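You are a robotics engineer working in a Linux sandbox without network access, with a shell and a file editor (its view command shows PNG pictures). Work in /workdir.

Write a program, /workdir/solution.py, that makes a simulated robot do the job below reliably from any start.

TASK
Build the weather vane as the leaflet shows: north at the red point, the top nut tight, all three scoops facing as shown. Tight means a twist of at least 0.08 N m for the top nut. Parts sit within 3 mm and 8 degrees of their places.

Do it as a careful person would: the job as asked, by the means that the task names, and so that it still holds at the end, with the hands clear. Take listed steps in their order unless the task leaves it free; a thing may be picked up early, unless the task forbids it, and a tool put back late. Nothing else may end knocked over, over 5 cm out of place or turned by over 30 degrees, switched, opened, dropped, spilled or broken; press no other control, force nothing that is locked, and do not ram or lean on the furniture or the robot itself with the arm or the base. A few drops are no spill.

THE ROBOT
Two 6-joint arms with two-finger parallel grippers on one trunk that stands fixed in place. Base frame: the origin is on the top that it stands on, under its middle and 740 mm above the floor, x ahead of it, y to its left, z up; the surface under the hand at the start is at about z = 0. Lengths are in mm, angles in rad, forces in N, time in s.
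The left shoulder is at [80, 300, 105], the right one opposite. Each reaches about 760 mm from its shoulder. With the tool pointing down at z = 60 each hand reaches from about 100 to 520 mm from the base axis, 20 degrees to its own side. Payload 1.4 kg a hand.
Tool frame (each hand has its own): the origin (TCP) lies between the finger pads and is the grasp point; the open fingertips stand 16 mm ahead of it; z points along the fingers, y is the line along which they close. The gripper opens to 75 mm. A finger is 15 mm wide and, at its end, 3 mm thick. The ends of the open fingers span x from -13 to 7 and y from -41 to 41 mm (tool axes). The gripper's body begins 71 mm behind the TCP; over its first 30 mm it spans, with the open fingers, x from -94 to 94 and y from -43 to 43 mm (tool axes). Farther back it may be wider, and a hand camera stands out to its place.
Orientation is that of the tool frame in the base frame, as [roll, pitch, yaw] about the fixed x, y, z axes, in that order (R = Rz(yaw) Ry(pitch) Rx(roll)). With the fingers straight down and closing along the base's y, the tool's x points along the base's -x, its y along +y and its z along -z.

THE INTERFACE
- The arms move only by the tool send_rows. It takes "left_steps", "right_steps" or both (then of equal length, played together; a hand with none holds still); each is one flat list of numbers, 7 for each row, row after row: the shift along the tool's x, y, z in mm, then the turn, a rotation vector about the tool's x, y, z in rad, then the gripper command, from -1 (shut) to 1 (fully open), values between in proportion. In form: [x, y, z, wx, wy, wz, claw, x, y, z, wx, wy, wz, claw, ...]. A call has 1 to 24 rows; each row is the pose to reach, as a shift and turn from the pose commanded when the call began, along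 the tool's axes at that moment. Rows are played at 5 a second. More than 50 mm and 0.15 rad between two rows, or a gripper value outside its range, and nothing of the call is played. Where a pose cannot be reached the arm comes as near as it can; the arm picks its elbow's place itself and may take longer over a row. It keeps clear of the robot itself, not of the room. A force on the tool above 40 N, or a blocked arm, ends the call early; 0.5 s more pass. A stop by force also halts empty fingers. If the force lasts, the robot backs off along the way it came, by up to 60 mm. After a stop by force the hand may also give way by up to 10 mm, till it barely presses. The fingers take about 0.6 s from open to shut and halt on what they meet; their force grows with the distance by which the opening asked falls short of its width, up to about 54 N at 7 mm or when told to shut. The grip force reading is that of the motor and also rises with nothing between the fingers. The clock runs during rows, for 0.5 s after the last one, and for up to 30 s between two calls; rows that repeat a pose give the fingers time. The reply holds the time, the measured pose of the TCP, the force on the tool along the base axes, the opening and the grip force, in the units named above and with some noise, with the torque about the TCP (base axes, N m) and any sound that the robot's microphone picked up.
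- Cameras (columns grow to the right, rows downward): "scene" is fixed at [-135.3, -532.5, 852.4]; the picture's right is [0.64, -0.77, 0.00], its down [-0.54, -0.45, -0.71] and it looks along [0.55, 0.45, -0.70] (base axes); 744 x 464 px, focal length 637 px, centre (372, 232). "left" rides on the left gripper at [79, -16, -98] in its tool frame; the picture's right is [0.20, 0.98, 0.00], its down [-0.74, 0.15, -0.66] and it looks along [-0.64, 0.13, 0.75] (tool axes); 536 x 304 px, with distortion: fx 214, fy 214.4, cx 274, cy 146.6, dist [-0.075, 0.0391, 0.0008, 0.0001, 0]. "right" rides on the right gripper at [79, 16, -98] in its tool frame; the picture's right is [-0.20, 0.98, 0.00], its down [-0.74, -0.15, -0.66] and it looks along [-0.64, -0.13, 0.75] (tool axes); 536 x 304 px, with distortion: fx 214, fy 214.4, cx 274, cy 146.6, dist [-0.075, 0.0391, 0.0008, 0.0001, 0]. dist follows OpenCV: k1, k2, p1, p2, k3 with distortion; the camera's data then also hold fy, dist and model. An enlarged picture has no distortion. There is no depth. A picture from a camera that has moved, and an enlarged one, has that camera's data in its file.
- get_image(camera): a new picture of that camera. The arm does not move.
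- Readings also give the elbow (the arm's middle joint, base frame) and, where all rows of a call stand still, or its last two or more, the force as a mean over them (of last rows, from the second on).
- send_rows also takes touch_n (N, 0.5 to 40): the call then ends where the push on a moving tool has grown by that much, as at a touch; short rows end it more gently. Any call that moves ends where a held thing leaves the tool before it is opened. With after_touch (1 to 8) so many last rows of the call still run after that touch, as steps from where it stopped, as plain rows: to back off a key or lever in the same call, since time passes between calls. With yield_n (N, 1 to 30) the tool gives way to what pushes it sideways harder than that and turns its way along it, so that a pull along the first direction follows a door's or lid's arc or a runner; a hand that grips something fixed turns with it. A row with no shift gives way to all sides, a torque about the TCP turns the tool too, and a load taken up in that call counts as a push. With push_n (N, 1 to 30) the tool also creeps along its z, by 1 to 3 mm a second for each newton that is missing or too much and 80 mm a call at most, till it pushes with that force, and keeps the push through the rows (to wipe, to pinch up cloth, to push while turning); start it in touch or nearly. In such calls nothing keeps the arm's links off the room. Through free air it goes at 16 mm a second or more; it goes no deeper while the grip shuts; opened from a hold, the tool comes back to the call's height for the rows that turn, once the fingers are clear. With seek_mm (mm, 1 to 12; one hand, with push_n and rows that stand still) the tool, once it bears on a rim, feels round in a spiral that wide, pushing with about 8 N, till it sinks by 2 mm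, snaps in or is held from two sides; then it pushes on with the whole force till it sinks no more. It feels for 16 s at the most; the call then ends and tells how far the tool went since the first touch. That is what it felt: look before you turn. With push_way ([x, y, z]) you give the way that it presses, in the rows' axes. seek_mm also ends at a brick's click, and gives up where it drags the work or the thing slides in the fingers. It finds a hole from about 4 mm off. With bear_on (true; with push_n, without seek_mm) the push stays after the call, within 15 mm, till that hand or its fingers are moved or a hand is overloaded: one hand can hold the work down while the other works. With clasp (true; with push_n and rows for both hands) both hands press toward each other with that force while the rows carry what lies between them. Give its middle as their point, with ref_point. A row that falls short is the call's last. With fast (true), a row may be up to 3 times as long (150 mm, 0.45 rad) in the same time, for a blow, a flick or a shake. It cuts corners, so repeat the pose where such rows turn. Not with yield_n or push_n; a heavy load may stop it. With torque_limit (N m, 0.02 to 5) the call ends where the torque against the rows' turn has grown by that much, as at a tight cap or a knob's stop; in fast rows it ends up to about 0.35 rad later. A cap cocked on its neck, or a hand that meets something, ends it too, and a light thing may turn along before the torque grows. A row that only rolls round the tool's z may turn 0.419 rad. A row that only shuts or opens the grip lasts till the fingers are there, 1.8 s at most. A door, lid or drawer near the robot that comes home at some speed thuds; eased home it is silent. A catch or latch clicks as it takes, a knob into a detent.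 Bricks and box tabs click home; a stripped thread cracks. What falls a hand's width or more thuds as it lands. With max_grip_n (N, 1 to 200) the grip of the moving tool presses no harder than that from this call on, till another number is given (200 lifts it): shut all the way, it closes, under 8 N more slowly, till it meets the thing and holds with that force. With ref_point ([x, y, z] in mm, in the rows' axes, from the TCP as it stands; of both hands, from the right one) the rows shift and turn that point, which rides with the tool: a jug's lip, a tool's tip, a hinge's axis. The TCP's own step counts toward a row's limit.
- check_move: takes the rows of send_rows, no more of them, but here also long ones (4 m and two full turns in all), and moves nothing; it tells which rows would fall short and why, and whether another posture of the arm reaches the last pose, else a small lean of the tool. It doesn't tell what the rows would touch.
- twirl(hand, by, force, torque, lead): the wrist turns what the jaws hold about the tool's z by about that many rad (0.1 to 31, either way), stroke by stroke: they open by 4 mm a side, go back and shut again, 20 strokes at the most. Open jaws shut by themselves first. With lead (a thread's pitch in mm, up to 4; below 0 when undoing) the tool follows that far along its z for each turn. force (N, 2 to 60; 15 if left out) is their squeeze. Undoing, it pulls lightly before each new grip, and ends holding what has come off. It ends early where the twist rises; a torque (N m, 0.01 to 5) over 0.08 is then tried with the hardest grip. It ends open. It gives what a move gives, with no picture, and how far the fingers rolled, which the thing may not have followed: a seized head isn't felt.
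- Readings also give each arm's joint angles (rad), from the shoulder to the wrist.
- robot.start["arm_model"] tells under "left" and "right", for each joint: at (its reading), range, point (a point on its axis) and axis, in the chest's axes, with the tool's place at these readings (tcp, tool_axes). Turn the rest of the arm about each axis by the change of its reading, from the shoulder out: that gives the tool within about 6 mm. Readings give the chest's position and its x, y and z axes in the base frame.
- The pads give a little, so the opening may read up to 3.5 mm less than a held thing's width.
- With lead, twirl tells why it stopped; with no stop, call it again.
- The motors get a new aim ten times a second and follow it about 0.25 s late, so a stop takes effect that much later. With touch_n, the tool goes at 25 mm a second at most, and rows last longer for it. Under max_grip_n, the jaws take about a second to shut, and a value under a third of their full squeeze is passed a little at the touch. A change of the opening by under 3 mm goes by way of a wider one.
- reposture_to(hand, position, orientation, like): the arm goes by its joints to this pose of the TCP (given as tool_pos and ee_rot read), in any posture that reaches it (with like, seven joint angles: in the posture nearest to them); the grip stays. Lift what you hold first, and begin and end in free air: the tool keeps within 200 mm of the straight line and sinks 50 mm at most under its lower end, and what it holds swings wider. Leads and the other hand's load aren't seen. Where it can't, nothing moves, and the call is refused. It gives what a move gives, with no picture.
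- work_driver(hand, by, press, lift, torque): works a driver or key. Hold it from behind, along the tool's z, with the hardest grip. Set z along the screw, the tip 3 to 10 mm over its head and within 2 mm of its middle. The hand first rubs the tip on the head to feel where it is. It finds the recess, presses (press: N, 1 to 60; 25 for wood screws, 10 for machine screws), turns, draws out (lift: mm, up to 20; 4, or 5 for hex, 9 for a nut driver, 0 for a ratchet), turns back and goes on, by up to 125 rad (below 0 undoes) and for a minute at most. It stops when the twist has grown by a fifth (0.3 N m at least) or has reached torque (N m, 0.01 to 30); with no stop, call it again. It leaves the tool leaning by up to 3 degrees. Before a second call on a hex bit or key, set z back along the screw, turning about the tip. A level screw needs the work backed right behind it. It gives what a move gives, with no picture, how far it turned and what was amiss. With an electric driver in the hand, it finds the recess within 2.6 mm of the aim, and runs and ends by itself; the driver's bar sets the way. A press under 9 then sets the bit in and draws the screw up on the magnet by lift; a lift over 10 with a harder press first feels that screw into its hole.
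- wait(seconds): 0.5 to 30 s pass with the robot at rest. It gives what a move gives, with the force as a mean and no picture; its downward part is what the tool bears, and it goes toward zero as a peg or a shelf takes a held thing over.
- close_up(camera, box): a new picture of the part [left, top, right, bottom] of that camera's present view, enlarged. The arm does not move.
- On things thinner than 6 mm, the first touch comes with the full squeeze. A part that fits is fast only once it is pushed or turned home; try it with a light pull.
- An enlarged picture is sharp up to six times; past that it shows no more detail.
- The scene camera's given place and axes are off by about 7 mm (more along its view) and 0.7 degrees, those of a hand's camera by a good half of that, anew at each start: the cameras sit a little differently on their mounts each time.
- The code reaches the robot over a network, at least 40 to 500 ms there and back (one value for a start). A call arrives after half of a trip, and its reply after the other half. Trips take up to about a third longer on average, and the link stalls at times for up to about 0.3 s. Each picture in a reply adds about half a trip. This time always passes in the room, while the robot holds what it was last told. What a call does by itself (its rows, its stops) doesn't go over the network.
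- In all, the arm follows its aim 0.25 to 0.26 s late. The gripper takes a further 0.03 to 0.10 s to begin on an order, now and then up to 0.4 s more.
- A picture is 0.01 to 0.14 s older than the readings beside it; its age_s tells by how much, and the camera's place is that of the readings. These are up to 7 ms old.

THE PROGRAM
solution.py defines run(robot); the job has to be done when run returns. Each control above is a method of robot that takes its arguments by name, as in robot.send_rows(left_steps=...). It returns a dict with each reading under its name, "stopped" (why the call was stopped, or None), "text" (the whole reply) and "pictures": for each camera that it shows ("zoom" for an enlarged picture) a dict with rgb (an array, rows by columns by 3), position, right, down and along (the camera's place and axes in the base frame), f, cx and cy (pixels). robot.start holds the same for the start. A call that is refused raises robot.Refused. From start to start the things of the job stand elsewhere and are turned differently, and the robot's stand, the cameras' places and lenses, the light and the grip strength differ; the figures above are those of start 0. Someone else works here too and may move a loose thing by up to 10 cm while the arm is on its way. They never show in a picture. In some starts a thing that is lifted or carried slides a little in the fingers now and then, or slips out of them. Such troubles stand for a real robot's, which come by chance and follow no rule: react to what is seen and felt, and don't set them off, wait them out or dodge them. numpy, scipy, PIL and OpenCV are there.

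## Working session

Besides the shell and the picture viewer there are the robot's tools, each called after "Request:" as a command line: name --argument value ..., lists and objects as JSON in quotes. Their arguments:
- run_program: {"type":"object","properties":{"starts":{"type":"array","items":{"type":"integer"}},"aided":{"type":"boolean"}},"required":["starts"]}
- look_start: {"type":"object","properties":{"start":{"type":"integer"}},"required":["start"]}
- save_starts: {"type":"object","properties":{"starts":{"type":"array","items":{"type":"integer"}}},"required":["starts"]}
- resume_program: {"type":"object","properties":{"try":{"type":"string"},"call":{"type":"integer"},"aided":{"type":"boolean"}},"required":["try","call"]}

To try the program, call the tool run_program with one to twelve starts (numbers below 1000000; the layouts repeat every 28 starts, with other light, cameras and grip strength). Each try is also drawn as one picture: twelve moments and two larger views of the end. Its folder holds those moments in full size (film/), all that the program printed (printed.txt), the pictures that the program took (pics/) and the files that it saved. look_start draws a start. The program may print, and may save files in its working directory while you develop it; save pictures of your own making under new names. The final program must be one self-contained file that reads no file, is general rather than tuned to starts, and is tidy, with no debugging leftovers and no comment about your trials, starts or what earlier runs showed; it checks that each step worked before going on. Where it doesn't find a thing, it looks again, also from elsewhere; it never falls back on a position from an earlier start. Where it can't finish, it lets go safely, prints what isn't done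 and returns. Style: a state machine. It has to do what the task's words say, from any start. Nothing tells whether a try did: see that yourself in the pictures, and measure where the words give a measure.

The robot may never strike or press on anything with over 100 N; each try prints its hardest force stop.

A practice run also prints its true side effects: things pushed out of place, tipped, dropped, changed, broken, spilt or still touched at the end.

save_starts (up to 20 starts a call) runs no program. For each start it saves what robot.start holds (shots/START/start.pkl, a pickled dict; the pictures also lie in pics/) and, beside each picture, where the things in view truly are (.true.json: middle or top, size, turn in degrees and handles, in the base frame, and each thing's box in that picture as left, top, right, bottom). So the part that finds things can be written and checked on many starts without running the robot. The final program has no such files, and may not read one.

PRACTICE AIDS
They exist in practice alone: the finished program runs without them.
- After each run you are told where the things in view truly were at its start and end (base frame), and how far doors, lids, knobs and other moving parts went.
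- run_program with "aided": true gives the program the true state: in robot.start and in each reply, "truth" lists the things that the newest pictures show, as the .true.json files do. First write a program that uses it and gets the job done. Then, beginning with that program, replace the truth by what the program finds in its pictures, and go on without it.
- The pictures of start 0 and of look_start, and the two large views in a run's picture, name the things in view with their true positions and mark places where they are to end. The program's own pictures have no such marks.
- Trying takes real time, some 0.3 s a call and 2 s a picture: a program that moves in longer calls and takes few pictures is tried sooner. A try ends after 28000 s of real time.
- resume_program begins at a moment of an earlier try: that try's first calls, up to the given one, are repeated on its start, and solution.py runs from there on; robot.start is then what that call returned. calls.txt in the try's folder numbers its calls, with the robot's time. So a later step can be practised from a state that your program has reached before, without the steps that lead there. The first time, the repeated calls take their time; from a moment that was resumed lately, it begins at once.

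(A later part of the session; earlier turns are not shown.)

```bash
cd /workdir && cat src/a_geom.py src/c_parts.py src/k_work.py
```

```text
"""Builds the weather vane of the leaflet with two arms.

Lengths are in mm and angles in rad. A pose is a 4 x 4 matrix.
"""
import collections
import contextlib
import functools
import itertools

import cv2
import numpy as np
from scipy.optimize import least_squares
from scipy.spatial import ConvexHull, cKDTree
from scipy.spatial.transform import Rotation

X, Y, Z = np.eye(3)
DEG = np.pi / 180


# ---------------------------------------------------------------- poses

def rot(vector):
    return cv2.Rodrigues(np.asarray(vector, float))[0]


def rotvec(matrix):
    return Rotation.from_matrix(matrix[:3, :3]).as_rotvec()


def pose(position=(0, 0, 0), turn=np.eye(3)):
    out = np.eye(4)
    out[:3, :3] = turn
    out[:3, 3] = position
    return out


def inv(T):
    return pose(-T[:3, :3].T @ T[:3, 3], T[:3, :3].T)


def apply(T, points):
    return np.asarray(points, float) @ T[:3, :3].T + T[:3, 3]


def unit(v):
    v = np.asarray(v, float)
    return v / np.maximum(np.linalg.norm(v, axis=-1, keepdims=True), 1e-9)


def norm(v):
    return float(np.linalg.norm(v))


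def wrap(angle, period=2 * np.pi):
    return (angle + period / 2) % period - period / 2


def azimuth(v):
    return float(np.arctan2(v[1], v[0]))


def angle_between(a, b):
    return float(np.arctan2(norm(np.cross(a, b)), np.dot(a, b)))


def swing(a, b):
    """The shortest rotation that takes direction a to direction b."""
    axis = np.cross(a, b)
    if norm(axis) < 1e-9:
        axis = np.cross(a, X if abs(a[0]) < 0.9 else Y)
    return rot(unit(axis) * angle_between(a, b))


def shifted(T, shift):
    return pose(T[:3, 3] + shift, T[:3, :3])


def nudged(T, step):
    """T shifted by step[:3] and turned about its own origin by step[3:], along the outer axes."""
    return pose(T[:3, 3] + step[:3], rot(step[3:]) @ T[:3, :3])


def difference(T, origin):
    """The step that nudges origin onto T."""
    return np.r_[T[:3, 3] - origin[:3, 3], rotvec(T[:3, :3] @ origin[:3, :3].T)]


def turned_about(T, point, vector):
    R = rot(vector)
    return pose(point + R @ (T[:3, 3] - point), R @ T[:3, :3])


def upright(position, yaw=0.0):
    return pose(position, rot(Z * yaw))


def spin(yaw):
    return upright((0, 0, 0), yaw)


def stiffness(shift, turn):
    """Information matrix of a pose that is known to within these spreads."""
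    return np.diag(1 / np.r_[np.ones(3) * shift, np.ones(3) * turn] ** 2)


# ---------------------------------------------------------------- the kit

BOARD_TOP = 11.0
DISC_TOP, SOCKET_TOP, SOCKET_RING, SHOULDER, MAST_TOP = 17.0, 28.6, 62.0, 147.0, 158.0
WHEEL_RING, WHEEL_SOCKET_FLOOR, WHEEL_SOCKET_TOP = 66.0, 4.0, 18.0
STEM_BACK, STEM_END = -7.0, -38.0
RACK_X, RACK_FLOOR, RACK_TOP = 145.0, 4.0, 16.0


def base_shape():
    """The compass base; its origin lies on the board and its x points north."""
    solids = [(lathe([(78, 0), (80, 2), (80, DISC_TOP - 2), (79.4, DISC_TOP - 0.6), (78, DISC_TOP)], 96), 'any'),
              (lathe([(4, DISC_TOP), (4, SHOULDER - 1), (3.2, SHOULDER)], 20), 'any'),
              (lathe([(2.9, SHOULDER), (2.9, MAST_TOP - 1), (2, MAST_TOP)], 20), 'any')]
    lines, star = [], []
    for turn in np.arange(4) * np.pi / 2:
        socket = box((SOCKET_RING - 6.75, SOCKET_RING + 6.75), 23.4, (DISC_TOP, SOCKET_TOP))
        solids.append((spun(socket, turn), 'dark'))
        lines.append((spun(frame(5.4, 14.4, SOCKET_TOP, (SOCKET_RING, 0)), turn), Z, 'any'))
        star.append(spun(np.array([[51.3, 0, DISC_TOP], [11.8, 11.8, DISC_TOP]]), turn))
    return Shape(solids, lines + [(np.vstack(star), Z, 'dark')], 2.5)


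def sign_shape(tone):
    """A sign faces along x; its origin is the foot of its tab."""
    plate = np.vstack([box(5, 32.6, (12.7, 45.3)), box(3.6, 34, (12.7, 45.3)), box(3.6, 32.6, (12, 46))])
    return Shape([(plate, tone), (box(5, 12.2, (0, 12.5)), tone)])


def tube_shape(radius, height, tone, solids=(), lines=()):
    bores = [(ring(4.3, height), Z, 'dark'), (ring(4.3, 0)[::-1], -Z, 'dark')]
    return Shape([(lathe([(radius, 0), (radius, height)]), tone), *solids], [*bores, *lines])


def arrow_shape():
    def section(x, width, height):
        return box((x, x), width, (20.5 - height / 2, 20.5 + height / 2))

    shaft = np.vstack([section(-46, 4.5, 7.5), section(64, 4.5, 7.5)])
    head = np.vstack([section(63.2, 8.5, 25), section(90, 7.5, 0.5)])
    tail = np.vstack([section(-45, 3, 6.5), section(-60.7, 3, 34), section(-88.3, 3, 34)])
    return tube_shape(9.5, 45, 'dark', [(part, 'dark') for part in (shaft, head, tail)])


def wheel_shape():
    solids, lines = [], []
    for turn in np.arange(3) * 2 * np.pi / 3:
        solids.append((spun(box((11, WHEEL_RING - 7), 8, (0.5, 7.5)), turn), 'any'))
        solids.append((spun(box((WHEEL_RING - 7.4, WHEEL_RING + 7.4), 14.8, (0, WHEEL_SOCKET_TOP)), turn), 'any'))
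        lines.append((spun(frame(7.4, 7.4, WHEEL_SOCKET_TOP, (WHEEL_RING, 0)), turn), Z, 'dark'))
    return tube_shape(12, 20, 'any', solids, lines)


def nut_shape():
    body = lathe([(7, 0), (13, 3.5), (13, 17.3), (11.4, 19.1), (5.9, 22)])
    return Shape([(body, 'any')], [(ring(5.9, 22), Z, 'any'), (ring(3, 0)[::-1], -Z, 'any')], 1)


class Scoop(Shape):
    """A scoop opens along x and has its stem below; its origin is the middle of its rim."""

    def __init__(self):
        forward_turn = rot(Y * np.pi / 2).T
        cup = lathe([(20 * np.cos(a), -20 * np.sin(a)) for a in np.linspace(0, 1.45, 9)], 40) @ forward_turn
        stem = box((STEM_BACK - 3.2, STEM_BACK + 3.2), 6.4, (STEM_END, -17))
        rings = [(ring(radius, depth, 40) @ forward_turn, X, 'any') for radius, depth in ((18.5, 0), (7.2, -16.9))]
        super().__init__([(cup, 'orange'), (stem, 'orange')], rings, 1.0)

    def hides(self, eye, points, margin=0.0):
        """The inside of the cup is in sight through its mouth."""
        mouth = eye + (points - eye) * eye[0] / np.maximum(eye[0] - points[:, :1], 1e-6)
        inside = (eye[0] > 0) & (np.linalg.norm(points, axis=1) < 19.2) & (np.linalg.norm(mouth, axis=1) < 18)
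        return super().hides(eye, points, margin) & ~inside


BASE = base_shape()
SIGNS = ('south', 'north', 'west', 'east')
ORDER = (*SIGNS, 'sleeve', 'arrow', 'wheel', 'nut', 'scoop', 'scoop', 'scoop')
SHAPES = {'south': sign_shape('blue'), 'north': sign_shape('red'), 'west': sign_shape('green'),
          'east': sign_shape('yellow'), 'sleeve': tube_shape(9, 65, 'any'), 'arrow': arrow_shape(),
          'wheel': wheel_shape(), 'nut': nut_shape(), 'scoop': Scoop()}



# ---------------------------------------------------------------- where the parts go

SIGN_TURNS = {'north': 0, 'west': 1, 'south': 2, 'east': 3}
STACK = {'sleeve': DISC_TOP, 'arrow': DISC_TOP + 65, 'wheel': DISC_TOP + 110, 'nut': SHOULDER + 1}
SLEEVE_FLIP = pose(65 * Z, rot(X * np.pi))
SCOOP_SEATS = [spin(k * 2 * np.pi / 3) @ upright((WHEEL_RING, -STEM_BACK, WHEEL_SOCKET_FLOOR - STEM_END), np.pi / 2)
               for k in range(3)]


def goal_of(room, thing, turning=None):
    """Where a part is to go; a scoop may count on a turn of the wheel at the cost turning."""
    base, kind = room.base.pose, thing.kind
    if kind in SIGNS:
        seat = base @ spin(SIGN_TURNS[kind] * np.pi / 2) @ pose((SOCKET_RING, 0, DISC_TOP))
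        return Goal([seat, seat @ spin(np.pi)], 24)
    if kind in STACK:
        return Goal([base @ upright(STACK[kind] * Z, yaw * DEG) for yaw in range(0, 360, 10)], MAST_TOP - STACK[kind] + 12)
    seats = [room.part('wheel').pose @ seat for seat in SCOOP_SEATS]
    seats = [seat for seat in seats if all(norm(seat[:3, 3] - t.pose[:3, 3]) > 30 or t is thing for t in room.rotor())]
    turns = np.zeros(1) if turning is None else np.arange(-180, 180, 10) * DEG
    poses = [room.about_mast(turn) @ seat for seat in seats for turn in turns]
    turns = np.tile(turns, len(seats))
    return Goal(poses, WHEEL_SOCKET_TOP - WHEEL_SOCKET_FLOOR + 14, (turns != 0) * (turning or 0) + 0.15 * np.abs(turns), turns)


def seat_near(room, thing, T):
    """Of the places that a part may have on the vane, the one nearest to a pose."""
    return min(goal_of(room, thing).poses, key=lambda seat: norm((seat - T)[:3] * [20, 20, 20, 1]))


def resting_places(room, thing, count=7):
    """Poses in which a part lies still, on the spots with the most room round them."""
    shape, radius = thing.shape, norm(thing.shape.half)
    obstacles = room.obstacles(but=[thing, room.board])

    def apart(points):
        return np.min([t.shape.gap(apply(inv(t.pose), points), 200) for t in obstacles], 0)

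    def lies_free(T, level):
        points = apply(T, shape.filling[:, :3])
        return room.floor(points).max() <= level and apart(points).min() > 8

    spots = np.array([(x, y, 0.0) for x in range(180, 500, 20) for y in range(-400, 401, 20)])
    spots[:, 2] = room.floor(spots)
    even = np.ptp(room.floor(spots[:, None] + ring(min(radius, 35) + 10, 0, 12)), axis=1) == 0
    gaps = apart(spots + 10 * Z)
    costs = np.maximum(1 - (gaps - radius) / 70, 0) + np.linalg.norm(spots - [300, 0, 0], axis=1) / 900
    costs[~even | (gaps < min(radius, 35) + 12)] = np.inf
    places = []
    for _ in range(count):
        i = costs.argmin()
        if np.isfinite(costs[i]):
            ways = [(laid(shape, turn, spots[i]), costs[i] + rest[4]) for rest in STEADY[thing.kind] for turn in turns_of(rest)]
            places += [way for way in ways if lies_free(way[0], spots[i, 2])]
            costs[np.linalg.norm(spots - spots[i], axis=1) < 90] = np.inf
    if not places:
        raise Setback(f'no free spot to lay the {thing.kind} on')
    return Goal([T for T, _ in places], 25, [cost for _, cost in places])


def any_way_down(arm, places):
    """The same spots, for a part that is laid down with the hand turned much as it is."""
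    shape = arm.held.shape
    corners = [apply(T, np.vstack(shape.corners)) for T in places.poses]
    spots = thinned(np.array([np.r_[apply(T, shape.middle)[:2], c[:, 2].min()] for T, c in zip(places.poses, corners)]), 20)
    turns = [leaning((0, 0, 0), heading * DEG, lean * DEG)[:3, :3] @ arm.grip[:3, :3]
             for heading in range(-90, 91, 30) for lean in (0, 25, 50)]
    return Goal([laid(shape, turn, spot) for spot in spots for turn in turns], places.rise)


def plan_relay(planner, start, goal):
    """A plan that lays a part down so that a second grip can take it to its goal."""
    room = planner.room
    places = resting_places(room, planner.thing)
    onward = np.full(len(places.poses), np.inf)
    for arm in room.arms:
        ends = planner.costs + planner.reach(arm, planner.grips, goal).min(1)
        grips, ends = planner.grips[np.isfinite(ends)], ends[np.isfinite(ends)]
        for i, T in enumerate(places.poses if len(grips) else []):
            tools = T @ grips
            high = (tools[:, 2, :3] @ BODY_BALLS[:, :3].T - BODY_BALLS[:, 3]).min(1) + tools[:, 2, 3] > room.floor(T[:3, 3]) + 3
            onward[i] = min(onward[i], np.min((ends + strain(planner.taking(arm, tools)))[high], initial=np.inf))
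    places.costs += onward
    for _ in range(5):
        plan = planner.plan(start, places)
        if plan is None or planner.plan(plan.seat, goal, 200):
            return plan
        places.costs[[norm(difference(T, plan.seat) / [1, 1, 1, 0.02, 0.02, 0.02]) < 40 for T in places.poses]] = np.inf
    return None


# ---------------------------------------------------------------- close looks

def play_of(room, thing):
    """By how much a thing may tip: the wheel sits loosely on the mast, and gives way to the weight of a scoop."""
    return (1.7 if thing.kind == 'wheel' and len(room.rotor()) > 1 else 0.15) * DEG


def landmark(room, thing):
    """What the place of a part is measured against."""
    return room.part('wheel') if thing.kind in ('nut', 'scoop') else room.base


def anchor(room, view, target):
    """Corrects the pose of a view by the edges of a thing whose place is known. Returns whether it shows them."""
    room.screen(view, [target])
    starts = [target.pose] + [start.pose for start in slide(target.shape, [target.pose], view, 7, 1, 0.8)]
    loose, play = target.kind == 'wheel', play_of(room, target)
    prior = stiffness(1.4, np.array([play, play, (0.4 if loose else 0.15) * DEG]))
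    found = best_fit(target.shape, starts, [view], prior, None, 6 * loose, 0.62, (3, 2, 1.2, 0.8))
    show('anchor', view, [(target.shape, found.pose)], found, target.pose)
    if found.score > 0.3:
        view.pose = target.pose @ inv(found.pose) @ view.pose
    return found.score > 0.3


def look_at(room, arm, thing):
    """Where a loose part is, by a look from the hand that is about to take it; None if it is gone."""
    view = room.screen(arm.look(thing.corners, 16), [thing])
    starts = [thing.pose] + [start.pose for start in slide(thing.shape, [thing.pose], view, 10, 1, 0.7)]
    found = best_fit(thing.shape, starts, [view], thing.info, tries=12)
    show('look ' + thing.kind, view, [(thing.shape, found.pose)], found, thing.pose)
    there = found.score > 0.28 and colour_share(view, thing.kind, found.pose) > 0.5
    return found.pose if there and (thing.kind != 'scoop' or stem_seen(view, found.pose) > -0.2) else None


def fit_held(room, arm, views):
    """Finds how the held part lies between the pads. Returns whether the views show it."""
    if arm.empty:
        raise Setback(f'the {arm.held.kind} has slipped out')
    thing, tool = arm.held, arm.tool
    thing.pose, axes = tool @ arm.grip, np.kron(np.eye(2), tool[:3, :3])
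    views = [room.screen(view, [thing]) for view in views]
    rock, good = (4 * DEG, 0.5) if thing.kind == 'scoop' else (0.7 * DEG, 0.62)
    spins = thing.kind in ('arrow', 'wheel')

    def prior(shift, turn):
        spread = np.linalg.inv(axes @ stiffness([shift, 1.0, shift], [rock, turn, rock]) @ axes.T)
        spread[3:, 3:] += spins * (3 * DEG) ** 2 * np.outer(thing.pose[:3, 2], thing.pose[:3, 2])
        return np.linalg.inv(spread)

    def colour(T):
        shares = [colour_share(view, thing.kind, T) - overflow(view, thing.kind, T) for view in views if thing.kind in HUES]
        return CW * sum(shares) / len(views)

    def seek(T):
        starts = [shifted(T, depth * unit(thing.centre - views[-1].eye)) for depth in (0, -3.5, 3.5, -7, 7)]
        found = best_fit(thing.shape, starts, views, prior(2, 3 * DEG), None, 16, good + 0.08, (3, 2, 1.2, 0.8), colour)
        if found.score > good:
            return found
        wide, slips = prior(7, 15 * DEG), itertools.product((-7, 0, 7), (-7, 0, 7), range(-30, 31, 10))
        starts = [tool @ pose((x, 0, z + 6), rot(Y * pitch * DEG)) @ pose(-6 * Z) @ inv(tool) @ T for x, z, pitch in slips]
        rough = sorted((fit(thing.shape, start, views, wide, (4, 2), 70, T) for start in starts), key=lambda f: -f.score)
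        slid = best_fit(thing.shape, [f.pose for f in rough[:4]], views, wide, T, 10, good + 0.08, (3, 2, 1.2, 0.8), colour)
        return slid if slid.score + colour(slid.pose) > found.score + colour(found.pose) + 0.05 else found

    def stem_lacks(T):
        return thing.kind == 'scoop' and sum(stem_seen(view, T) for view in views) < -0.15

    found = seek(thing.pose)
    if stem_lacks(found.pose) or spins and found.score < 0.5:
        spun = seek(best_spin(thing.kind, found.pose, views))
        found = found if spins and found.score > spun.score else spun
    for view in views:
        show('held ' + thing.kind, view, [(thing.shape, found.pose)], found, thing.pose)
    if found.score < 0.22 or max(colour_share(view, thing.kind, found.pose) for view in views) < 0.4 or stem_lacks(found.pose):
        return False
    arm.grip, thing.pose = inv(tool) @ found.pose, found.pose
    return True


def read_wheel(room, views, span=60):
    """Finds how far the wheel has turned, within span degrees or whole thirds of a turn. Returns whether it is seen."""
    wheel, rotor = room.part('wheel'), room.rotor()
    views = [room.screen(view, rotor) for view in views]
    starts = [wheel.pose @ spin(yaw * DEG) for yaw in range(-span, span + 1, 3)]
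    starts = [wheel.pose] + [start.pose for start in slide(wheel.shape, starts, views[0], 4, 3, 0.8)]
    play = play_of(room, wheel)
    prior = stiffness(1.5 if len(views) == 1 else 0.6, np.array([play, play, 4 * DEG]))
    fits = [fit(wheel.shape, start, views, prior, (3, 2, 1.2), anchor=pose(wheel.pose[:3, 3], start[:3, :3])) for start in starts]
    found = max(fits, key=lambda f: f.score - 0.08 * abs(difference(f.pose, wheel.pose)[5]) / (span * DEG))
    for view in views:
        show('wheel', view, [(wheel.shape, found.pose)], found, wheel.pose)
    if found.score < 0.33:
        return False

    def match(turn):
        places = [room.about_mast(turn) @ thing.pose for thing in rotor if thing is not wheel]
        return sum(colour_share(views[0], 'scoop', T) for T in places) - 0.1 * abs(turn)

    turn = difference(found.pose, wheel.pose)[5]
    turn_rotor(room, max((turn + third * 2 * np.pi / 3 for third in ((-1, 0, 1) if span == 60 else (0,))), key=match))
    return True


def turn_rotor(room, turn):
    for thing in room.rotor():
        thing.pose = room.about_mast(turn) @ thing.pose


def find_wheel(room):
    """Looks at the wheel on the mast from above, to see how it is turned."""
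    wheel = room.part('wheel')
    points = apply(wheel.pose, np.vstack([ring(74, 18, 12), ring(40, 8, 6)]))
    for attempt in range(4):
        eyes, _, elevation, distance = room.around(points.mean(0), (190, 330), (25 * DEG, 75 * DEG))
        costs = distance / 400 - elevation + attempt * room.random.uniform(0, 0.5, len(eyes))
        arm = min(room.arms if attempt % 2 else room.arms[::-1], key=lambda a: a.held is not None)
        if room.visit(arm, points, eyes, costs, subject=room.rotor()) and read_wheel(room, [arm.look(points)]):
            return
    raise Setback('the wheel is not seen on the mast')


def measure(room, arm, lookers, target, points):
    """Finds where the held part is against the target, by pictures that show both."""
    views = [looker.look(points) for looker in lookers]
    if target.kind == 'wheel':
        read_wheel(room, views, 6)
    if not any([anchor(room, view, target) for view in views]):
        raise Setback(f'the {target.kind} is not seen where it was')
    if not fit_held(room, arm, views):
        raise Setback(f'the {arm.held.kind} is not seen in the hand')


def in_socket(room, arm, looker, foot):
    """Whether the foot of the held part has gone down in its socket rather than beside it; the wheel may have swung aside."""
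    if arm.held.kind == 'scoop':
        read_wheel(room, [looker.look(room.part('wheel').corners)], 24)
    part = arm.tool @ arm.grip
    miss = ((part - seat_near(room, arm.held, part)) @ foot)[:2, 3]
    note('in socket', miss)
    return norm(miss) < 5.5


def side_view(room, arm, postures, points):
    """Sends the second arm to where it sees the points across the first one's line of sight. Returns who can look."""
    helper, middle = room.other(arm), points.mean(0)
    own = azimuth((arm.tool_at(postures[0]) @ arm.camera())[:3, 3] - middle)
    busy = arm.body(postures, hand_balls(arm.side, arm.reading('grip_width') + 4))
    for distances in ((150, 330), (250, 480)):
        eyes, bearing, elevation, distance = room.around(middle, distances, (5 * DEG, 50 * DEG))
        costs = 1.5 * np.cos(bearing - own) ** 2 + distance / 400 + np.abs(elevation - 20 * DEG)
        if room.visit(helper, points, eyes, costs, busy, 18):
            return [helper, arm]
    return [arm]


def sight_fitted(room, arm, thing):
    """A fit of a part that has been let go at its place, by a picture from where an arm is; None if it is not seen."""
    on_top = thing.kind in ('wheel', 'nut', 'scoop')
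    points = np.vstack([thing.corners, apply(thing.pose, box(50, 50, (-20, 0)))])
    if on_top:
        points = np.vstack([points, room.part('wheel').corners])
    if arm.blind(apply(inv(arm.tool @ arm.camera()), thing.corners)).mean() > 0.6:
        return None
    view = arm.look(points)
    if on_top and not read_wheel(room, [view]):
        return None
    anchor(room, view, landmark(room, thing))
    room.screen(view, [thing])
    turns = range(-180, 180, 4) if thing.kind == 'arrow' else (0,)
    starts = [start.pose for start in slide(thing.shape, [thing.pose @ spin(turn * DEG) for turn in turns], view, 3, 1)]
    if not starts:
        return None
    seat = pose(thing.pose[:3, 3], starts[0][:3, :3])
    prior = stiffness((1, 1, 4), np.array([2, 2, 3]) * DEG)
    found = best_fit(thing.shape, [shifted(seat, h * Z) for h in (0, 4, 8, 12)], [view], prior, tries=8, good=0.6)
    show('check ' + thing.kind, view, [(thing.shape, found.pose)], found, seat)
    if found.score < 0.36 or found.share < 0.25 or colour_share(view, thing.kind, found.pose) < 0.5:
        return None
    if thing.kind == 'arrow':
        thing.pose = seat
    return found


def visit_fitted(room, thing, attempt):
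    """Takes an arm to a fresh view of a part on the vane. Returns the arm, or None."""
    arms = sorted(room.arms, key=lambda a: norm(thing.centre[:2] - [60, 300 * a.side]))
    for arm in arms[::-1] if attempt % 2 else arms:
        eyes, _, elevation, distance = room.around(thing.centre, (170, 340), (12 * DEG, 55 * DEG))
        facing = np.abs(unit(eyes - thing.centre) @ thing.pose[:3, 0]) * (thing.kind in SIGNS)
        costs = distance / 300 + np.abs(elevation - 30 * DEG) - 0.6 * facing + room.random.uniform(0, 0.4, len(eyes))
        if room.visit(arm, thinned(thing.corners, 10), eyes, costs, subject=[thing]):
            return arm
    return None
```

```bash
cd /workdir && cat src/l_hand.py
```

```text
# ---------------------------------------------------------------- handling the parts

GRIP_FORCES = {**dict.fromkeys((*SIGNS, 'scoop'), 30), **dict.fromkeys(STACK, 22)}


def approach(room, arm, tool, opening):
    """Brings the open hand to where it starts straight for a pose."""
    q = arm.joints(backed_by(tool, (BACK_OFF, BACK_OFF / 2, 0)))
    if slack(q).min() < 0:
        raise Refusal(f'the {arm.name} arm cannot reach that far')
    room.make_way(arm, q, arm.load(opening))
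    room.travel(arm, q[0], opening, q[1:])


def line_up(room, thing, plan):
    """Brings the open hand in front of a part, until its camera sees the part where the hand is aimed."""
    for _ in range(3):
        approach(room, plan.arm, thing.pose @ plan.grip, plan.width + plan.spare)
        seen = look_at(room, plan.arm, thing)
        miss = np.inf if seen is None else norm(apply(seen, thing.shape.middle) - thing.centre)
        if miss > 14:
            break
        thing.pose = seen
        if miss < 5:
            return
    raise Setback(f'the {thing.kind} is not where it was')


def grasp(room, thing, plan):
    """Moves the open fingers round a part and shuts them on it; for a low grip they feel their way to the floor."""
    arm, tool = plan.arm, thing.pose @ plan.grip
    balls = placed(finger_pair(plan.width), tool)
    height = (balls[:, 2] - balls[:, 3] - room.floor(balls[:, :3])).min()
    hover = shifted(tool, 4 * Z) if height < 3.5 else tool
    arm.glide(backed_by(hover, [25])[0], 20)
    arm.glide(hover, 8, 1)
    arm.settle(hover, 1.2)
    if height < 3.5:
        arm.glide(shifted(arm.aimed, -(height + 6.5) * Z), 4, 1)
    arm.set_jaws(0, 2, max_grip_n=GRIP_FORCES[thing.kind])
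    report(arm, 'shut')
    width = arm.reading('grip_width')
    if arm.empty or not plan.width - 5 < width < plan.width + 2.5:
        raise Setback(f'the fingers have missed the {thing.kind}')
    offset = difference(inv(tool) @ arm.tool, np.eye(4)) * [1, 0, 1, 0, 1, 0]
    arm.held, arm.grip, thing.fitted = thing, inv(plan.grip @ nudged(np.eye(4), offset)), False


def lift(room, arm):
    """Raises the held part out of whatever it stands in or on. One that holds fast on the mast is left there."""
    thing, start = arm.held, arm.tool
    part = start @ arm.grip
    local = apply(inv(room.base.pose), part[:3, 3])
    if thing.kind not in STACK or norm(local[:2]) > 8:
        arm.glide(shifted(start, 20 * (part[:3, 2] if part[2, 2] > 0.96 else Z)), 5, 1)
    elif local[2] < MAST_TOP + 4:
        arm.glide(shifted(start, 18 * Z), 5, 1)
        if arm.tool[2, 3] < start[2, 3] + 5:
            arm.glide(start, 5, 1)
            let_go(arm)
            thing.pose, thing.fitted = part, True
            raise Setback(f'the {thing.kind} holds fast on the mast')
        arm.glide(shifted(start, max(MAST_TOP + 10 - local[2], 18) * Z), 5, 1)


def let_go(arm, spare=9):
    arm.set_jaws(min(arm.reading('grip_width') + 1.5 + spare, 75), 1)
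    arm.held = None


def withdraw(room, arm):
    """Draws the empty hand away from what it is close to."""
    start, load, obstacles = arm.aimed, arm.load(), room.obstacles(arm)
    ways = [(way, length) for length in (35, 20) for way in (-start[:3, 2], unit(Z - start[:3, 2]), Z)]

    def merit(choice):
        q = arm.joints(np.array([shifted(start, choice[0] * choice[1] * share) for share in (0.3, 0.6, 1)]))
        return min(room.clearance(arm, q, load, obstacles, 10).min(), 1) + choice[1] / 30 if slack(q).min() > 0.01 else -np.inf

    way, length = max(ways, key=lambda choice: round(merit(choice), 1))
    if merit((way, length)) > -np.inf:
        arm.glide(shifted(start, way * length), 10, 1)


class Guide:
    """Leads the foot of a held part about its seat, while the springs of the arm's joints press it gently."""

    def __init__(self, arm, seat, foot=np.eye(4)):
        self.arm, self.seat, self.hold = arm, seat @ foot, arm.grip @ foot
        self.state = np.r_[difference(inv(self.seat) @ arm.aimed @ self.hold, np.eye(4)), np.zeros(3)]
        self.bias = np.zeros(3)

    @property
    def place(self):
        return (inv(self.seat) @ self.arm.tool @ self.hold)[:3, 3]

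    @property
    def height(self):
        return self.place[2]

    @staticmethod
    def stage(rows, height, down=0.0, shift=(0, 0), push=(0, 0), turn=(0, 0, 0)):
        """Where the foot is to be after some rows, and the forces with which it is to press; in the seat's frame."""
        return rows, np.r_[shift, height, turn, push, -down]

    def go(self, *stages, rest=2):
        """Plays stages. Returns how far the foot then stands above where it was sent."""
        rows = []
        for count, end in stages:
            for state in np.linspace(self.state, end, count + 1)[1:]:
                foot = self.seat @ pose(state[:3] + self.bias, rot(state[3:6]))
                rows.append(self.arm.pressing(foot @ inv(self.hold), foot[:3, 3], self.seat[:3, :3] @ state[6:]))
            self.state = end
        stopped = self.arm.play(rows, rest)
        report(self.arm, 'guide %s h=%.1f' % (self.state[[2, 8]], self.height), self.seat @ inv(self.hold) @ self.arm.grip)
        if stopped:
            raise Setback(f'the {self.arm.name} arm was held up ({stopped})')
        return self.height - self.state[2]

    def hover(self, stage):
        """Plays a stage in free air, and makes up for how far the friction in the joints leaves the foot off."""
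        self.go(stage)
        for _ in range(3):
            miss = self.state[:3] - self.place
            if norm(miss * [1, 1, 0.5]) < 1:
                break
            self.bias = np.clip(self.bias + 0.7 * miss, -4, 4)
            self.go((1, self.state))

    def sink(self, height, down, *stages, give=2.2):
        """Plays stages that end at a height; if the foot hangs, it is rubbed round. Returns whether it gets there."""
        if self.go(*stages) < give:
            return True
        rounds = [self.stage(1, height + 1, down, push=force * np.array([np.cos(angle), np.sin(angle)]))
                  for angle, force in zip(np.arange(20) * 0.65, np.linspace(0.8, 2.4, 20))]
        return self.go(*rounds, self.stage(2, height, down)) < give

    def relax(self):
        self.go(self.stage(3, max(self.height, 0), turn=self.state[3:6]), rest=1)


def thread_on(arm, seat, top):
    """Lowers a part over the tip of the mast, which stands top above its seat. Returns whether it gets home."""
    guide, stage = Guide(arm, seat), Guide.stage
    guide.hover(stage(1, top + 3))
    if not (guide.sink(top - 4, 0.8, stage(5, top - 2), stage(3, top - 4, 0.8))
            and guide.sink(top - 15, 1.0, stage(5, top - 12, 0.5), stage(4, top - 15, 1.0))):
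        return False
    for height in np.linspace(top - 15, 2, int(top / 45) + 2)[1:]:
        if not guide.sink(height, 0.5, stage(12, height, 0.5), give=4):
            return False
    guide.go(stage(4, 0, 2))
    guide.relax()
    return True


# How a tab or stem is set into its socket: its foot, how deep it goes, by how much it is tilted and set
# aside along x and y, how far its lowest corner then dips, and how hard it is swept across.
Plug = collections.namedtuple('Plug', 'foot depth tilts offsets dip sweep')
SIGN_PLUG = Plug(np.eye(4), SOCKET_TOP - DISC_TOP, np.array([7, 5]) * DEG, np.array([1.6, 2.2]), 0.0, 1.6)
SCOOP_PLUG = Plug(pose((STEM_BACK, 0, STEM_END)), WHEEL_SOCKET_TOP - WHEEL_SOCKET_FLOOR, np.array([18, 9]) * DEG,
                  np.array([2.4, 2.2]), 1.0, 1.6)


def tilt_of(plug, way):
    return np.cross(Z, np.r_[plug.tilts * way, 0])


def tilt_ways(room, arm, seat, plug):
    """The ways to which the held part can be tilted over its socket, the easiest first and then those across from it."""
    ways = [np.array(way) for way in itertools.product((1, -1), repeat=2)]
    tools = np.array([seat @ plug.foot @ pose((plug.depth - 1) * Z, rot(tilt_of(plug, way))) @ inv(arm.grip @ plug.foot)
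                      for way in ways])
    q = arm.joints(tools)
    good = slack(q) > 0.04
    gaps = room.clearance(arm, q[good], hand_balls(arm.side, arm.reading('grip_width')), room.obstacles(arm), 12)
    merits = np.minimum(slack(q[good]), 0.3) * 30 + gaps
    ways = [np.array(ways)[good][i] for i in np.argsort(-merits) if gaps[i] > 0.5] or [np.zeros(2)]
    return ways[:1] + sorted(ways[1:], key=lambda way: way[0] == ways[0][0])


def plug_in(arm, seat, plug, way):
    """Dips one corner of the tilted foot into the socket, sweeps it to the far wall, rights it and lets it sink."""
    guide, stage = Guide(arm, seat, plug.foot), Guide.stage
    top, tilt, aside, push = plug.depth - plug.dip, tilt_of(plug, way), -way * plug.offsets, way * plug.sweep
    guide.hover(stage(5, plug.depth + 4, 0, aside, turn=tilt))
    lag = guide.go(stage(5, top + 0.3, 2.5, aside, turn=tilt), stage(7, top - 0.5, 2.5, push=push, turn=tilt),
                   stage(5, top - 2.5, 3, push=0.7 * push, turn=tilt / 2), stage(5, top - 5, 3, push=0.25 * push))
    if lag > 2.2 or not guide.sink(0, 3, stage(6, 0, 3)):
        return False
    beside = guide.go(stage(3, 0, 4.5)) < -7.5
    guide.relax()
    return not beside


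def lay_down(arm, seat):
    guide = Guide(arm, seat)
    guide.go(Guide.stage(6, 4), Guide.stage(4, 0, 1))
    guide.relax()


def lower(room, arm):
    """Brings the held part straight down, as far as there is room."""
    q = arm.joints(raised_by(arm.aimed, -np.arange(0, 400, 3)))
    free = slack(q) > 0
    free[free] = room.clearance(arm, q[free], arm.load(), room.obstacles(arm)) > 0
    arm.follow(q[:max(np.argmin(np.r_[free, False]), 1)], 10, 1)


# ---------------------------------------------------------------- the nut

STROKE_STEP, ROW_TURN, NUT_TRAVEL = 5 * DEG, 0.13, 6.0
# The fingers slip on the nut at about three times the twist that is asked for, well short of turning the base.
TIGHTENING_GRIP, TIGHT_TWIST = 28, 0.085


def turning_room(room, arm, seat, grip, count):
    """The postures of a hand that turns the nut clockwise step by step, and which of them it can take."""
    q = arm.joints(np.array([seat @ spin(-STROKE_STEP * step) @ grip for step in range(count)]))
    free = comfort(q) > 0.03
    free[free] = room.clearance(arm, q[free], hand_balls(arm.side, 40), room.obstacles(but=[room.part('nut')]), 10) > 2
    return q, free


def start_nut(room, arm, seat):
    """Sets the nut on the tip of the mast and gives it a first turn. Returns whether it took."""
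    guide, stage, top = Guide(arm, seat), Guide.stage, MAST_TOP - STACK['nut']
    postures, free = turning_room(room, arm, shifted(seat, NUT_TRAVEL * Z), inv(arm.grip), 20)
    steps = max(np.argmin(np.r_[free, False]) - 1, 0)
    room.make_way(arm, postures[:steps + 1], hand_balls(arm.side, 40))
    guide.hover(stage(1, top + 3))
    if not guide.sink(top - 3.5, 2.5, stage(5, top - 2, 1), stage(4, top - 3.5, 2.5), give=1.6):
        return False
    with contextlib.suppress(Setback):
        guide.go(stage(int(steps * STROKE_STEP / ROW_TURN) + 1, guide.height - 0.3, 2.5, turn=-steps * STROKE_STEP * Z))
        guide.relax()
    return True


def plan_strokes(room, seat):
    """The arm and grip with the longest stroke: arm, grip, the nut's pose at its start, its span, its postures."""
    choices = []
    for arm, lean in itertools.product(room.arms, (25, 35, 45, 55)):
        grip = leaning(11 * Z, 0, lean * DEG) @ pose((3, 0, -6))
        q, free = turning_room(room, arm, seat, grip, 110)
        for first in np.nonzero(free)[0]:
            steps = min(np.argmin(np.r_[free[first:], False]) - 1, 26)
            start = seat @ spin(-STROKE_STEP * first)
            if steps > 5 and comfort(arm.joints(backed_by(start @ grip, (BACK_OFF,))))[0] > 0:
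                postures = q[first:first + steps + 1]
                merit = steps + 10 * comfort(postures).min() - abs(lean - 38) / 10
                choices.append((merit, arm, grip, start, steps * STROKE_STEP, postures))
    if not choices:
        raise Setback('no hand can turn the nut')
    return max(choices, key=lambda choice: choice[0])[1:]


def tighten_nut(room):
    """Turns the nut down stroke by stroke, until the last strokes meet enough more twist than the free ones."""
    nut, stage = room.part('nut'), Guide.stage
    seat = room.base.pose @ pose(STACK['nut'] * Z)
    height = float(np.clip(nut.pose[2, 3] - seat[2, 3], 0, NUT_TRAVEL))
    arm, grip, start, span, postures = plan_strokes(room, shifted(seat, 3 * Z))
    room.make_way(arm, postures, arm.load(40))
    start, rows = shifted(start, -3 * Z), int(span / ROW_TURN) + 1
    tool = shifted(start, height * Z) @ grip
    approach(room, arm, tool, 40)
    arm.glide(backed_by(tool, [25])[0], 20)
    arm.glide(tool, 8, 1)
    arm.grip = inv(grip)
    guide, free, last, tight = Guide(arm, start), [], [], False
    for _ in range(1 if height > 4 else 4):
        guide.go(stage(rows, height, turn=-span * Z))
        free.append(arm.reading('wrist_torque')[2])
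        guide.go(stage(rows, height), rest=0)
    for _ in range(int((NUT_TRAVEL + 3) * 2 * np.pi / span)):
        arm.set_jaws(0, 1, max_grip_n=TIGHTENING_GRIP)
        if abs(arm.reading('grip_width') - 25) > 3:
            raise Setback('the fingers have missed the nut')
        height = max(height - span / (2 * np.pi), 0)
        guide.go(stage(rows, height, 1, turn=-span * Z))
        (free if height > 2 else last).append(arm.reading('wrist_torque')[2])
        note('stroke', round(height, 1), 'torque', arm.reading('wrist_torque')[2], 'idle', round(np.median(free), 3))
        guide.go(stage(1, height, turn=-(span - 2 * DEG) * Z), rest=0)
        arm.set_jaws(40)
        nut.pose = shifted(seat, height * Z)
        tight = height == 0 and len(last) > 3 and np.mean(last[-4:]) - np.median(free) > TIGHT_TWIST
        if tight:
            break
        guide.go(stage(rows, height), rest=0)
    withdraw(room, arm)
    if not tight:
        raise Setback('the nut does not come tight')


# ---------------------------------------------------------------- turning the wheel

def plan_push(room, turn):
    """Postures in which shut fingertips come down beside a socket, push the wheel round and rise again; or None."""
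    wheel, rotor, way = room.part('wheel'), room.rotor(), np.sign(turn)
    turns = np.r_[np.zeros(4), np.linspace(0, turn, int(abs(turn) / 0.12) + 2), np.full(3, turn)]
    behind = np.r_[np.full(4, 14.0), np.zeros(len(turns) - 7), np.full(3, 9.0)] + 11.5
    heights = np.r_[50, 32, 15, np.zeros(len(turns) - 5), 20, 45] + 6.5
    moves, best = np.array([room.about_mast(-turn) for turn in turns]), (1.5, None, None)
    for arm, socket, lean, veer in itertools.product(room.arms, range(3), (20, 35, 50), (-30, 0, 30)):
        angles = socket * 2 * np.pi / 3 + turns - way * behind / 62
        tips = apply(wheel.pose, np.c_[62 * np.cos(angles), 62 * np.sin(angles), heights])
        heading = azimuth(tips.mean(0) - [60, 300 * arm.side, 0]) + veer * DEG
        q = arm.joints(np.array([leaning(tip, heading, lean * DEG) @ pose((-3, 0, -14)) for tip in tips]))
        if comfort(q).min() > 0.03:
            load = hand_balls(arm.side, 0)
            gap = room.clearance(arm, q, load, room.obstacles(but=rotor), 12).min() + 4
            centres, radii = arm.balls(q, load[load[:, 2] < -2])
            centres = centres @ moves[:, :3, :3].transpose(0, 2, 1) + moves[:, None, :3, 3]
            gap = min(gap, room.gaps(centres, radii, rotor[:1], 12).min() + 5, room.gaps(centres, radii, rotor[1:], 12).min() - 2)
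            best = max(best, (gap + 5 * min(comfort(q).min(), 0.3), arm, q), key=lambda choice: choice[0])
    return best[1:] if best[1] else None


def turn_wheel(room, turn):
    """Pushes the wheel round by this angle, or by as much of it as a hand can."""
    other_way = turn - np.sign(turn) * 2 * np.pi
    for angle in (turn, turn / 2, other_way, other_way / 2, turn / 3, other_way / 4):
        push = plan_push(room, angle)
        if push:
            arm, q = push
            room.send_away(room.other(arm))
            room.travel(arm, q[0], 0)
            arm.follow(q[1:4], 10)
            arm.follow(q[4:-3], 5, 2)
            turn_rotor(room, angle)
            arm.follow(q[-3:], 10)
            return
    raise Setback('no hand can turn the wheel')
```

```bash
cd /workdir && cat src/m_states.py
```

```text
# ---------------------------------------------------------------- the job

class Builder:
    """The job as a state machine: each state is a method that returns the next one."""

    MOST_STATES, MOST_SETBACKS, MOST_SETBACKS_A_PART = 600, 40, 12

    def __init__(self, robot):
        link = Link(robot)
        self.robot, self.room = robot, Room([Arm(link, 'left'), Arm(link, 'right')])
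        self.troubles = Setback, robot.Refused, ValueError
        self.calibrated = self.tight = self.relaying = False
        self.thing = self.plan = self.failed = self.unreviewed = None
        self.fit_tries = self.wheel_turns = self.handovers = 0
        self.setbacks, self.relays = collections.Counter(), collections.Counter()

    @property
    def holder(self):
        return next((arm for arm in self.room.arms if arm.held), None)

    def run(self, state):
        for _ in range(self.MOST_STATES):
            try:
                checkpoint(self, state)
                state = state()
            except self.troubles as trouble:
                note(traceback.format_exc() if isinstance(trouble, ValueError) else '')
                self.count(trouble)
                self.failed, state = state, self.recover
            if not state or self.setbacks[self.thing] > self.MOST_SETBACKS_A_PART or self.setbacks.total() > self.MOST_SETBACKS:
                break
        self.finish()

    def count(self, setback):
        print(f'Setback: {setback}.')
        self.setbacks[self.thing] += 1

    def calibrate(self):
        """Finds the base, and learns by it how the arms differ from their readings."""
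        if self.room.base is None:
            find_base(self.room)
        for arm in self.room.arms:
            learn_arm(self.room, arm)
            self.room.park(arm)
        self.calibrated = True
        return self.survey

    def survey(self):
        survey(self.room, self.room.things, False)
        return self.choose

    def choose(self):
        """Takes up the next step of the leaflet; after the last, all that could come off is looked at once more."""
        room = self.room
        if room.part('nut').fitted and not self.tight:
            self.thing = room.part('nut')
            return self.tighten
        todo = [thing for thing in room.things if not thing.fitted]
        if todo:
            alike = [thing for thing in todo if thing.kind == todo[0].kind]
            self.thing = min(alike, key=lambda t: (self.setbacks[t] // 3, t is not self.thing, t.pose is None))
            self.unreviewed, self.wheel_turns = None, 0
            if landmark(room, self.thing).kind == 'wheel':
                find_wheel(room)
            return self.locate
        if self.unreviewed is None:
            self.unreviewed = [thing for thing in room.things[::-1] if thing.kind in (*SIGNS, 'nut', 'scoop')]
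        if not self.unreviewed:
            return None
        self.thing = self.unreviewed[0]
        return self.check

    def locate(self):
        """Looks at the part from close by, and searches for it if it is not where it was; at last on the vane."""
        room, thing = self.room, self.thing
        for fallen in (None, thing.last is not None, True):
            if fallen is not None:
                survey(room, [thing], fallen, thing.last)
            if thing.pose is not None and inspect(room, thing):
                return self.prepare
        if thing.last is not None:
            thing.pose, thing.fitted = seat_near(room, thing, pose(thing.last)), True
        raise Setback(f'the {thing.kind} is not found')

    def prepare(self):
        """Chooses a hand and a grip that take the part to its place: at once, by way of a spot, or of the other hand."""
        room, thing, best = self.room, self.thing, (np.inf, None, None)
        room.bound_leaflet()
        goal = goal_of(room, thing, None if thing.fitted else 0.6 + 1.5 * self.wheel_turns)
        either_end = thing.kind == 'sleeve' and thing.pose[2, 2] < 0.9
        starts = [thing.pose, thing.pose @ SLEEVE_FLIP] if either_end else [thing.pose]
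        ways = (Planner.plan, 0), (plan_relay, 2 + 2 * self.relays[thing]), (plan_handover, 3)
        for daring, (way, extra) in itertools.product((False, True), ways):
            extra += 8 * daring
            for start in starts if best[0] > extra + 2 else []:
                plan = way(Planner(room, thing, daring), start, goal)
                if plan and plan.cost + extra < best[0]:
                    best = plan.cost + extra, plan, way
        if best[1] is None:
            thing.pose = thing.pose if thing.fitted else None
            raise Setback(f'no grip is found for the {thing.kind}')
        self.plan, self.relaying, thing.pose = best[1], best[2] is plan_relay, best[1].start
        note('plan', thing.kind, self.plan.arm.name, 'cost %.1f lean %.0f' % (best[0], angle_between(self.plan.grip[:3, 2], -Z) / DEG), 'turn', round(self.plan.turn / DEG, 1), best[2].__name__)
        return self.turn if self.plan.turn else self.take

    def turn(self):
        """Brings a free socket of the wheel round to where the hand can serve it."""
        self.wheel_turns += 1
        if self.wheel_turns > 4:
            raise Setback('the wheel does not come round')
        turn_wheel(self.room, self.plan.turn)
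        find_wheel(self.room)
        return self.prepare

    def take(self):
        """Picks the part up. Should it have to be taken again, another grip is favoured."""
        room, thing, plan = self.room, self.thing, self.plan
        thing.tries.append((plan.arm.side, thing.pose @ plan.grip, 2))
        try:
            line_up(room, thing, plan)
        except Refusal:
            thing.tries.append((*thing.tries[-1][:2], 10))
            note('refused')
            if len(thing.tries) > 30:
                raise
            return self.prepare
        grasp(room, thing, plan)
        self.fit_tries = self.handovers = 0
        lift(room, plan.arm)
        return self.carry

    def carry(self):
        """Sees how the part lies in the hand and takes it to above its place, if it can go there so."""
        room, thing, arm = self.room, self.thing, self.holder
        seen = any(fit_held(room, arm, [arm.look(apply(arm.tool @ arm.grip, np.vstack(thing.shape.corners)), border)])
                   for border in (20, 45))
        if self.relaying or self.fit_tries > 5 or not seen:
            return self.put_down
        planner, goal = Planner(room, thing), goal_of(room, thing)
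        plan = planner.plan_held(arm, goal)
        if (plan is None or plan.cost > 4) and self.handovers < 2:
            passing = Handover(planner, arm, goal).plan(inv(arm.grip), arm.reading('grip_width') + 1.5)
            if passing and (plan is None or passing.cost + 2 < plan.cost):
                self.plan = passing
                return self.hand_over
        if plan is None:
            return self.put_down
        self.plan = plan
        self.go_above()
        return self.fit

    def go_above(self):
        arm, plan = self.plan.arm, self.plan
        q = arm.joints(raised_by(plan.seat @ inv(arm.grip), (plan.rise, plan.rise / 2, 0)))
        self.room.make_way(arm, q, arm.load())
        self.room.travel(arm, q[0])

    def hand_over(self):
        """Holds the part out, and takes it with the other hand by a grip that suits its place."""
        room, thing, plan, giver = self.room, self.thing, self.plan, self.holder
        self.handovers += 1
        room.send_away(plan.arm)
        room.travel(giver, giver.joints(plan.start @ inv(giver.grip)))
        fit_held(room, giver, [giver.look(apply(plan.start, np.vstack(thing.shape.corners)), 20)])
        thing.info = stiffness(2.5, 2 * DEG)
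        approach(room, plan.arm, thing.pose @ plan.grip, plan.width + plan.spare)
        seen = look_at(room, plan.arm, thing)
        if seen is not None and norm(apply(seen, thing.shape.middle) - thing.centre) < 8:
            thing.pose = seen
        grasp(room, thing, plan)
        let_go(giver)
        giver.glide(backed_by(giver.aimed, [35])[0], 8)
        room.park(giver)
        return self.carry

    def put_down(self):
        """Lays the held part on a free spot, to take it anew."""
        room, thing, arm, planned = self.room, self.thing, self.holder, self.relaying
        planner, places = Planner(room, thing), resting_places(room, thing)
        if planned:
            places = Goal([self.plan.seat, *places.poses], places.rise, np.r_[-5, places.costs])
        plan = planner.plan_held(arm, places) or planner.plan_held(arm, any_way_down(arm, places))
        if plan is None:
            raise Setback(f'the {thing.kind} cannot be laid down')
        self.plan, self.relaying = plan, True
        self.go_above()
        lay_down(arm, plan.seat)
        let_go(arm)
        thing.pose = plan.seat
        thing.last = thing.centre
        self.relays[thing] += 1
        withdraw(room, arm)
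        if not planned or self.relays[thing] > 3:
            raise Setback(f'the {thing.kind} had to be laid down again')
        return self.locate

    def fit(self):
        """Lines the part up with its place by the cameras of both hands, and sets it there by feel."""
        room, thing, arm = self.room, self.thing, self.holder
        self.fit_tries += 1
        target = landmark(room, thing)
        plug = SCOOP_PLUG if thing.kind == 'scoop' else SIGN_PLUG if thing.kind in SIGNS else None
        top, foot = (plug.depth, plug.foot) if plug else (MAST_TOP - STACK[thing.kind], np.eye(4))
        place, seat = inv(target.pose) @ self.plan.seat, self.plan.seat
        mouth = shifted(seat @ foot, top * Z)
        postures = arm.joints(raised_by(seat @ inv(arm.grip), (self.plan.rise, top / 2, 0)))
        lookers = side_view(room, arm, postures, apply(mouth, box(16, 16, (-12, 25))))
        points = apply(mouth, box(24, 24, (-50, 40)) if thing.kind in STACK else box(44, 44, (-16, 50)))
        for height in (top + 6, None):
            measure(room, arm, lookers, target, points)
            seat = target.pose @ place
            if height:
                arm.glide(shifted(seat, height * Z) @ inv(arm.grip), 4, 2)
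        if plug:
            ways = tilt_ways(room, arm, seat, plug)
            home = plug_in(arm, seat, plug, ways[(self.fit_tries - 1) % len(ways)]) and in_socket(room, arm, lookers[0], foot)
        elif thing.kind == 'nut':
            home, seat = start_nut(room, arm, seat), shifted(seat, NUT_TRAVEL * Z)
        else:
            home = thread_on(arm, seat, top)
        if not home:
            raise Setback(f'the {thing.kind} does not go in')
        let_go(arm)
        thing.pose, thing.fitted = seat, True
        withdraw(room, arm)
        return self.check

    def check(self):
        """Looks whether the part sits at its place; one that does not is taken up again, or the nut turned on."""
        room, thing, astray = self.room, self.thing, []
        if thing.kind != 'nut':
            thing.pose = seat_near(room, thing, thing.pose)
        for attempt in range(5):
            arm = room.arms[attempt] if attempt < 2 else visit_fitted(room, thing, attempt)
            found = sight_fitted(room, arm, thing) if arm else None
            if found:
                step = difference(found.pose, thing.pose)
                if norm(step[:3]) < 2.6 and norm(step[3:5]) < 6 * DEG and (thing.kind in STACK or abs(step[5]) < 7 * DEG):
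                    self.unreviewed = self.unreviewed and self.unreviewed[1:]
                    return self.choose
                astray.append(found)
        self.tight &= thing.kind != 'nut'
        if len(astray) < 2:
            thing.last, thing.pose, thing.fitted = thing.centre, None, False
            raise Setback(f'the {thing.kind} is not seen at its place')
        thing.note(max(astray, key=lambda f: f.score))
        self.count(f'the {thing.kind} does not sit right')
        return self.choose if thing.kind == 'nut' else self.prepare

    def tighten(self):
        tighten_nut(self.room)
        self.tight = True
        return self.check

    def recover(self):
        """Frees the hands after a setback, and goes on from what is still held."""
        room, thing, holder = self.room, self.thing, self.holder
        if holder:
            holder.set_jaws(0, 6)
        if holder and holder.empty:
            thing.last, thing.fitted, holder.held, holder = holder.tool[:3, 3], self.failed == self.fit, None, None
            thing.pose = self.plan.seat if thing.fitted else None
        for arm in room.arms:
            if arm is not holder and room.base is not None:
                if arm.opening == 0 and not arm.empty:
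                    let_go(arm)
                if room.clearance(arm, arm.q[None], arm.load(), room.obstacles(arm))[0] < 8:
                    withdraw(room, arm)
        if holder and self.failed != self.recover:
            lift(room, holder)
        if self.failed == self.locate or self.failed in (self.fit, self.check, self.tighten) and self.setbacks[thing] % 2 == 0:
            follow_base(room, room.other(holder))
        if self.failed == self.fit and landmark(room, thing).kind == 'wheel':
            find_wheel(room)
        if holder or thing and thing.fitted:
            return self.carry if holder else self.check
        return self.choose if self.calibrated else self.calibrate

    def finish(self):
        """Leaves the hands empty and clear, and tells what is not done."""
        room = self.room
        if self.holder and not self.holder.empty:
            with contextlib.suppress(*self.troubles):
                self.put_down()
        for arm in room.arms:
            with contextlib.suppress(*self.troubles):
                if arm.held:
                    room.park(arm)
                    lower(room, arm)
            with contextlib.suppress(*self.troubles):
                if arm.opening == 0:
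                    let_go(arm)
                    withdraw(room, arm)
                room.park(arm)
        undone = [thing.kind for thing in room.things if not thing.fitted] + ['tightening the nut'] * (not self.tight)
        print(f'Not done: {", ".join(undone)}.' if undone else 'The weather vane is built.')


def run(robot):
    builder = Builder(robot)
    builder.run(builder.calibrate)
```

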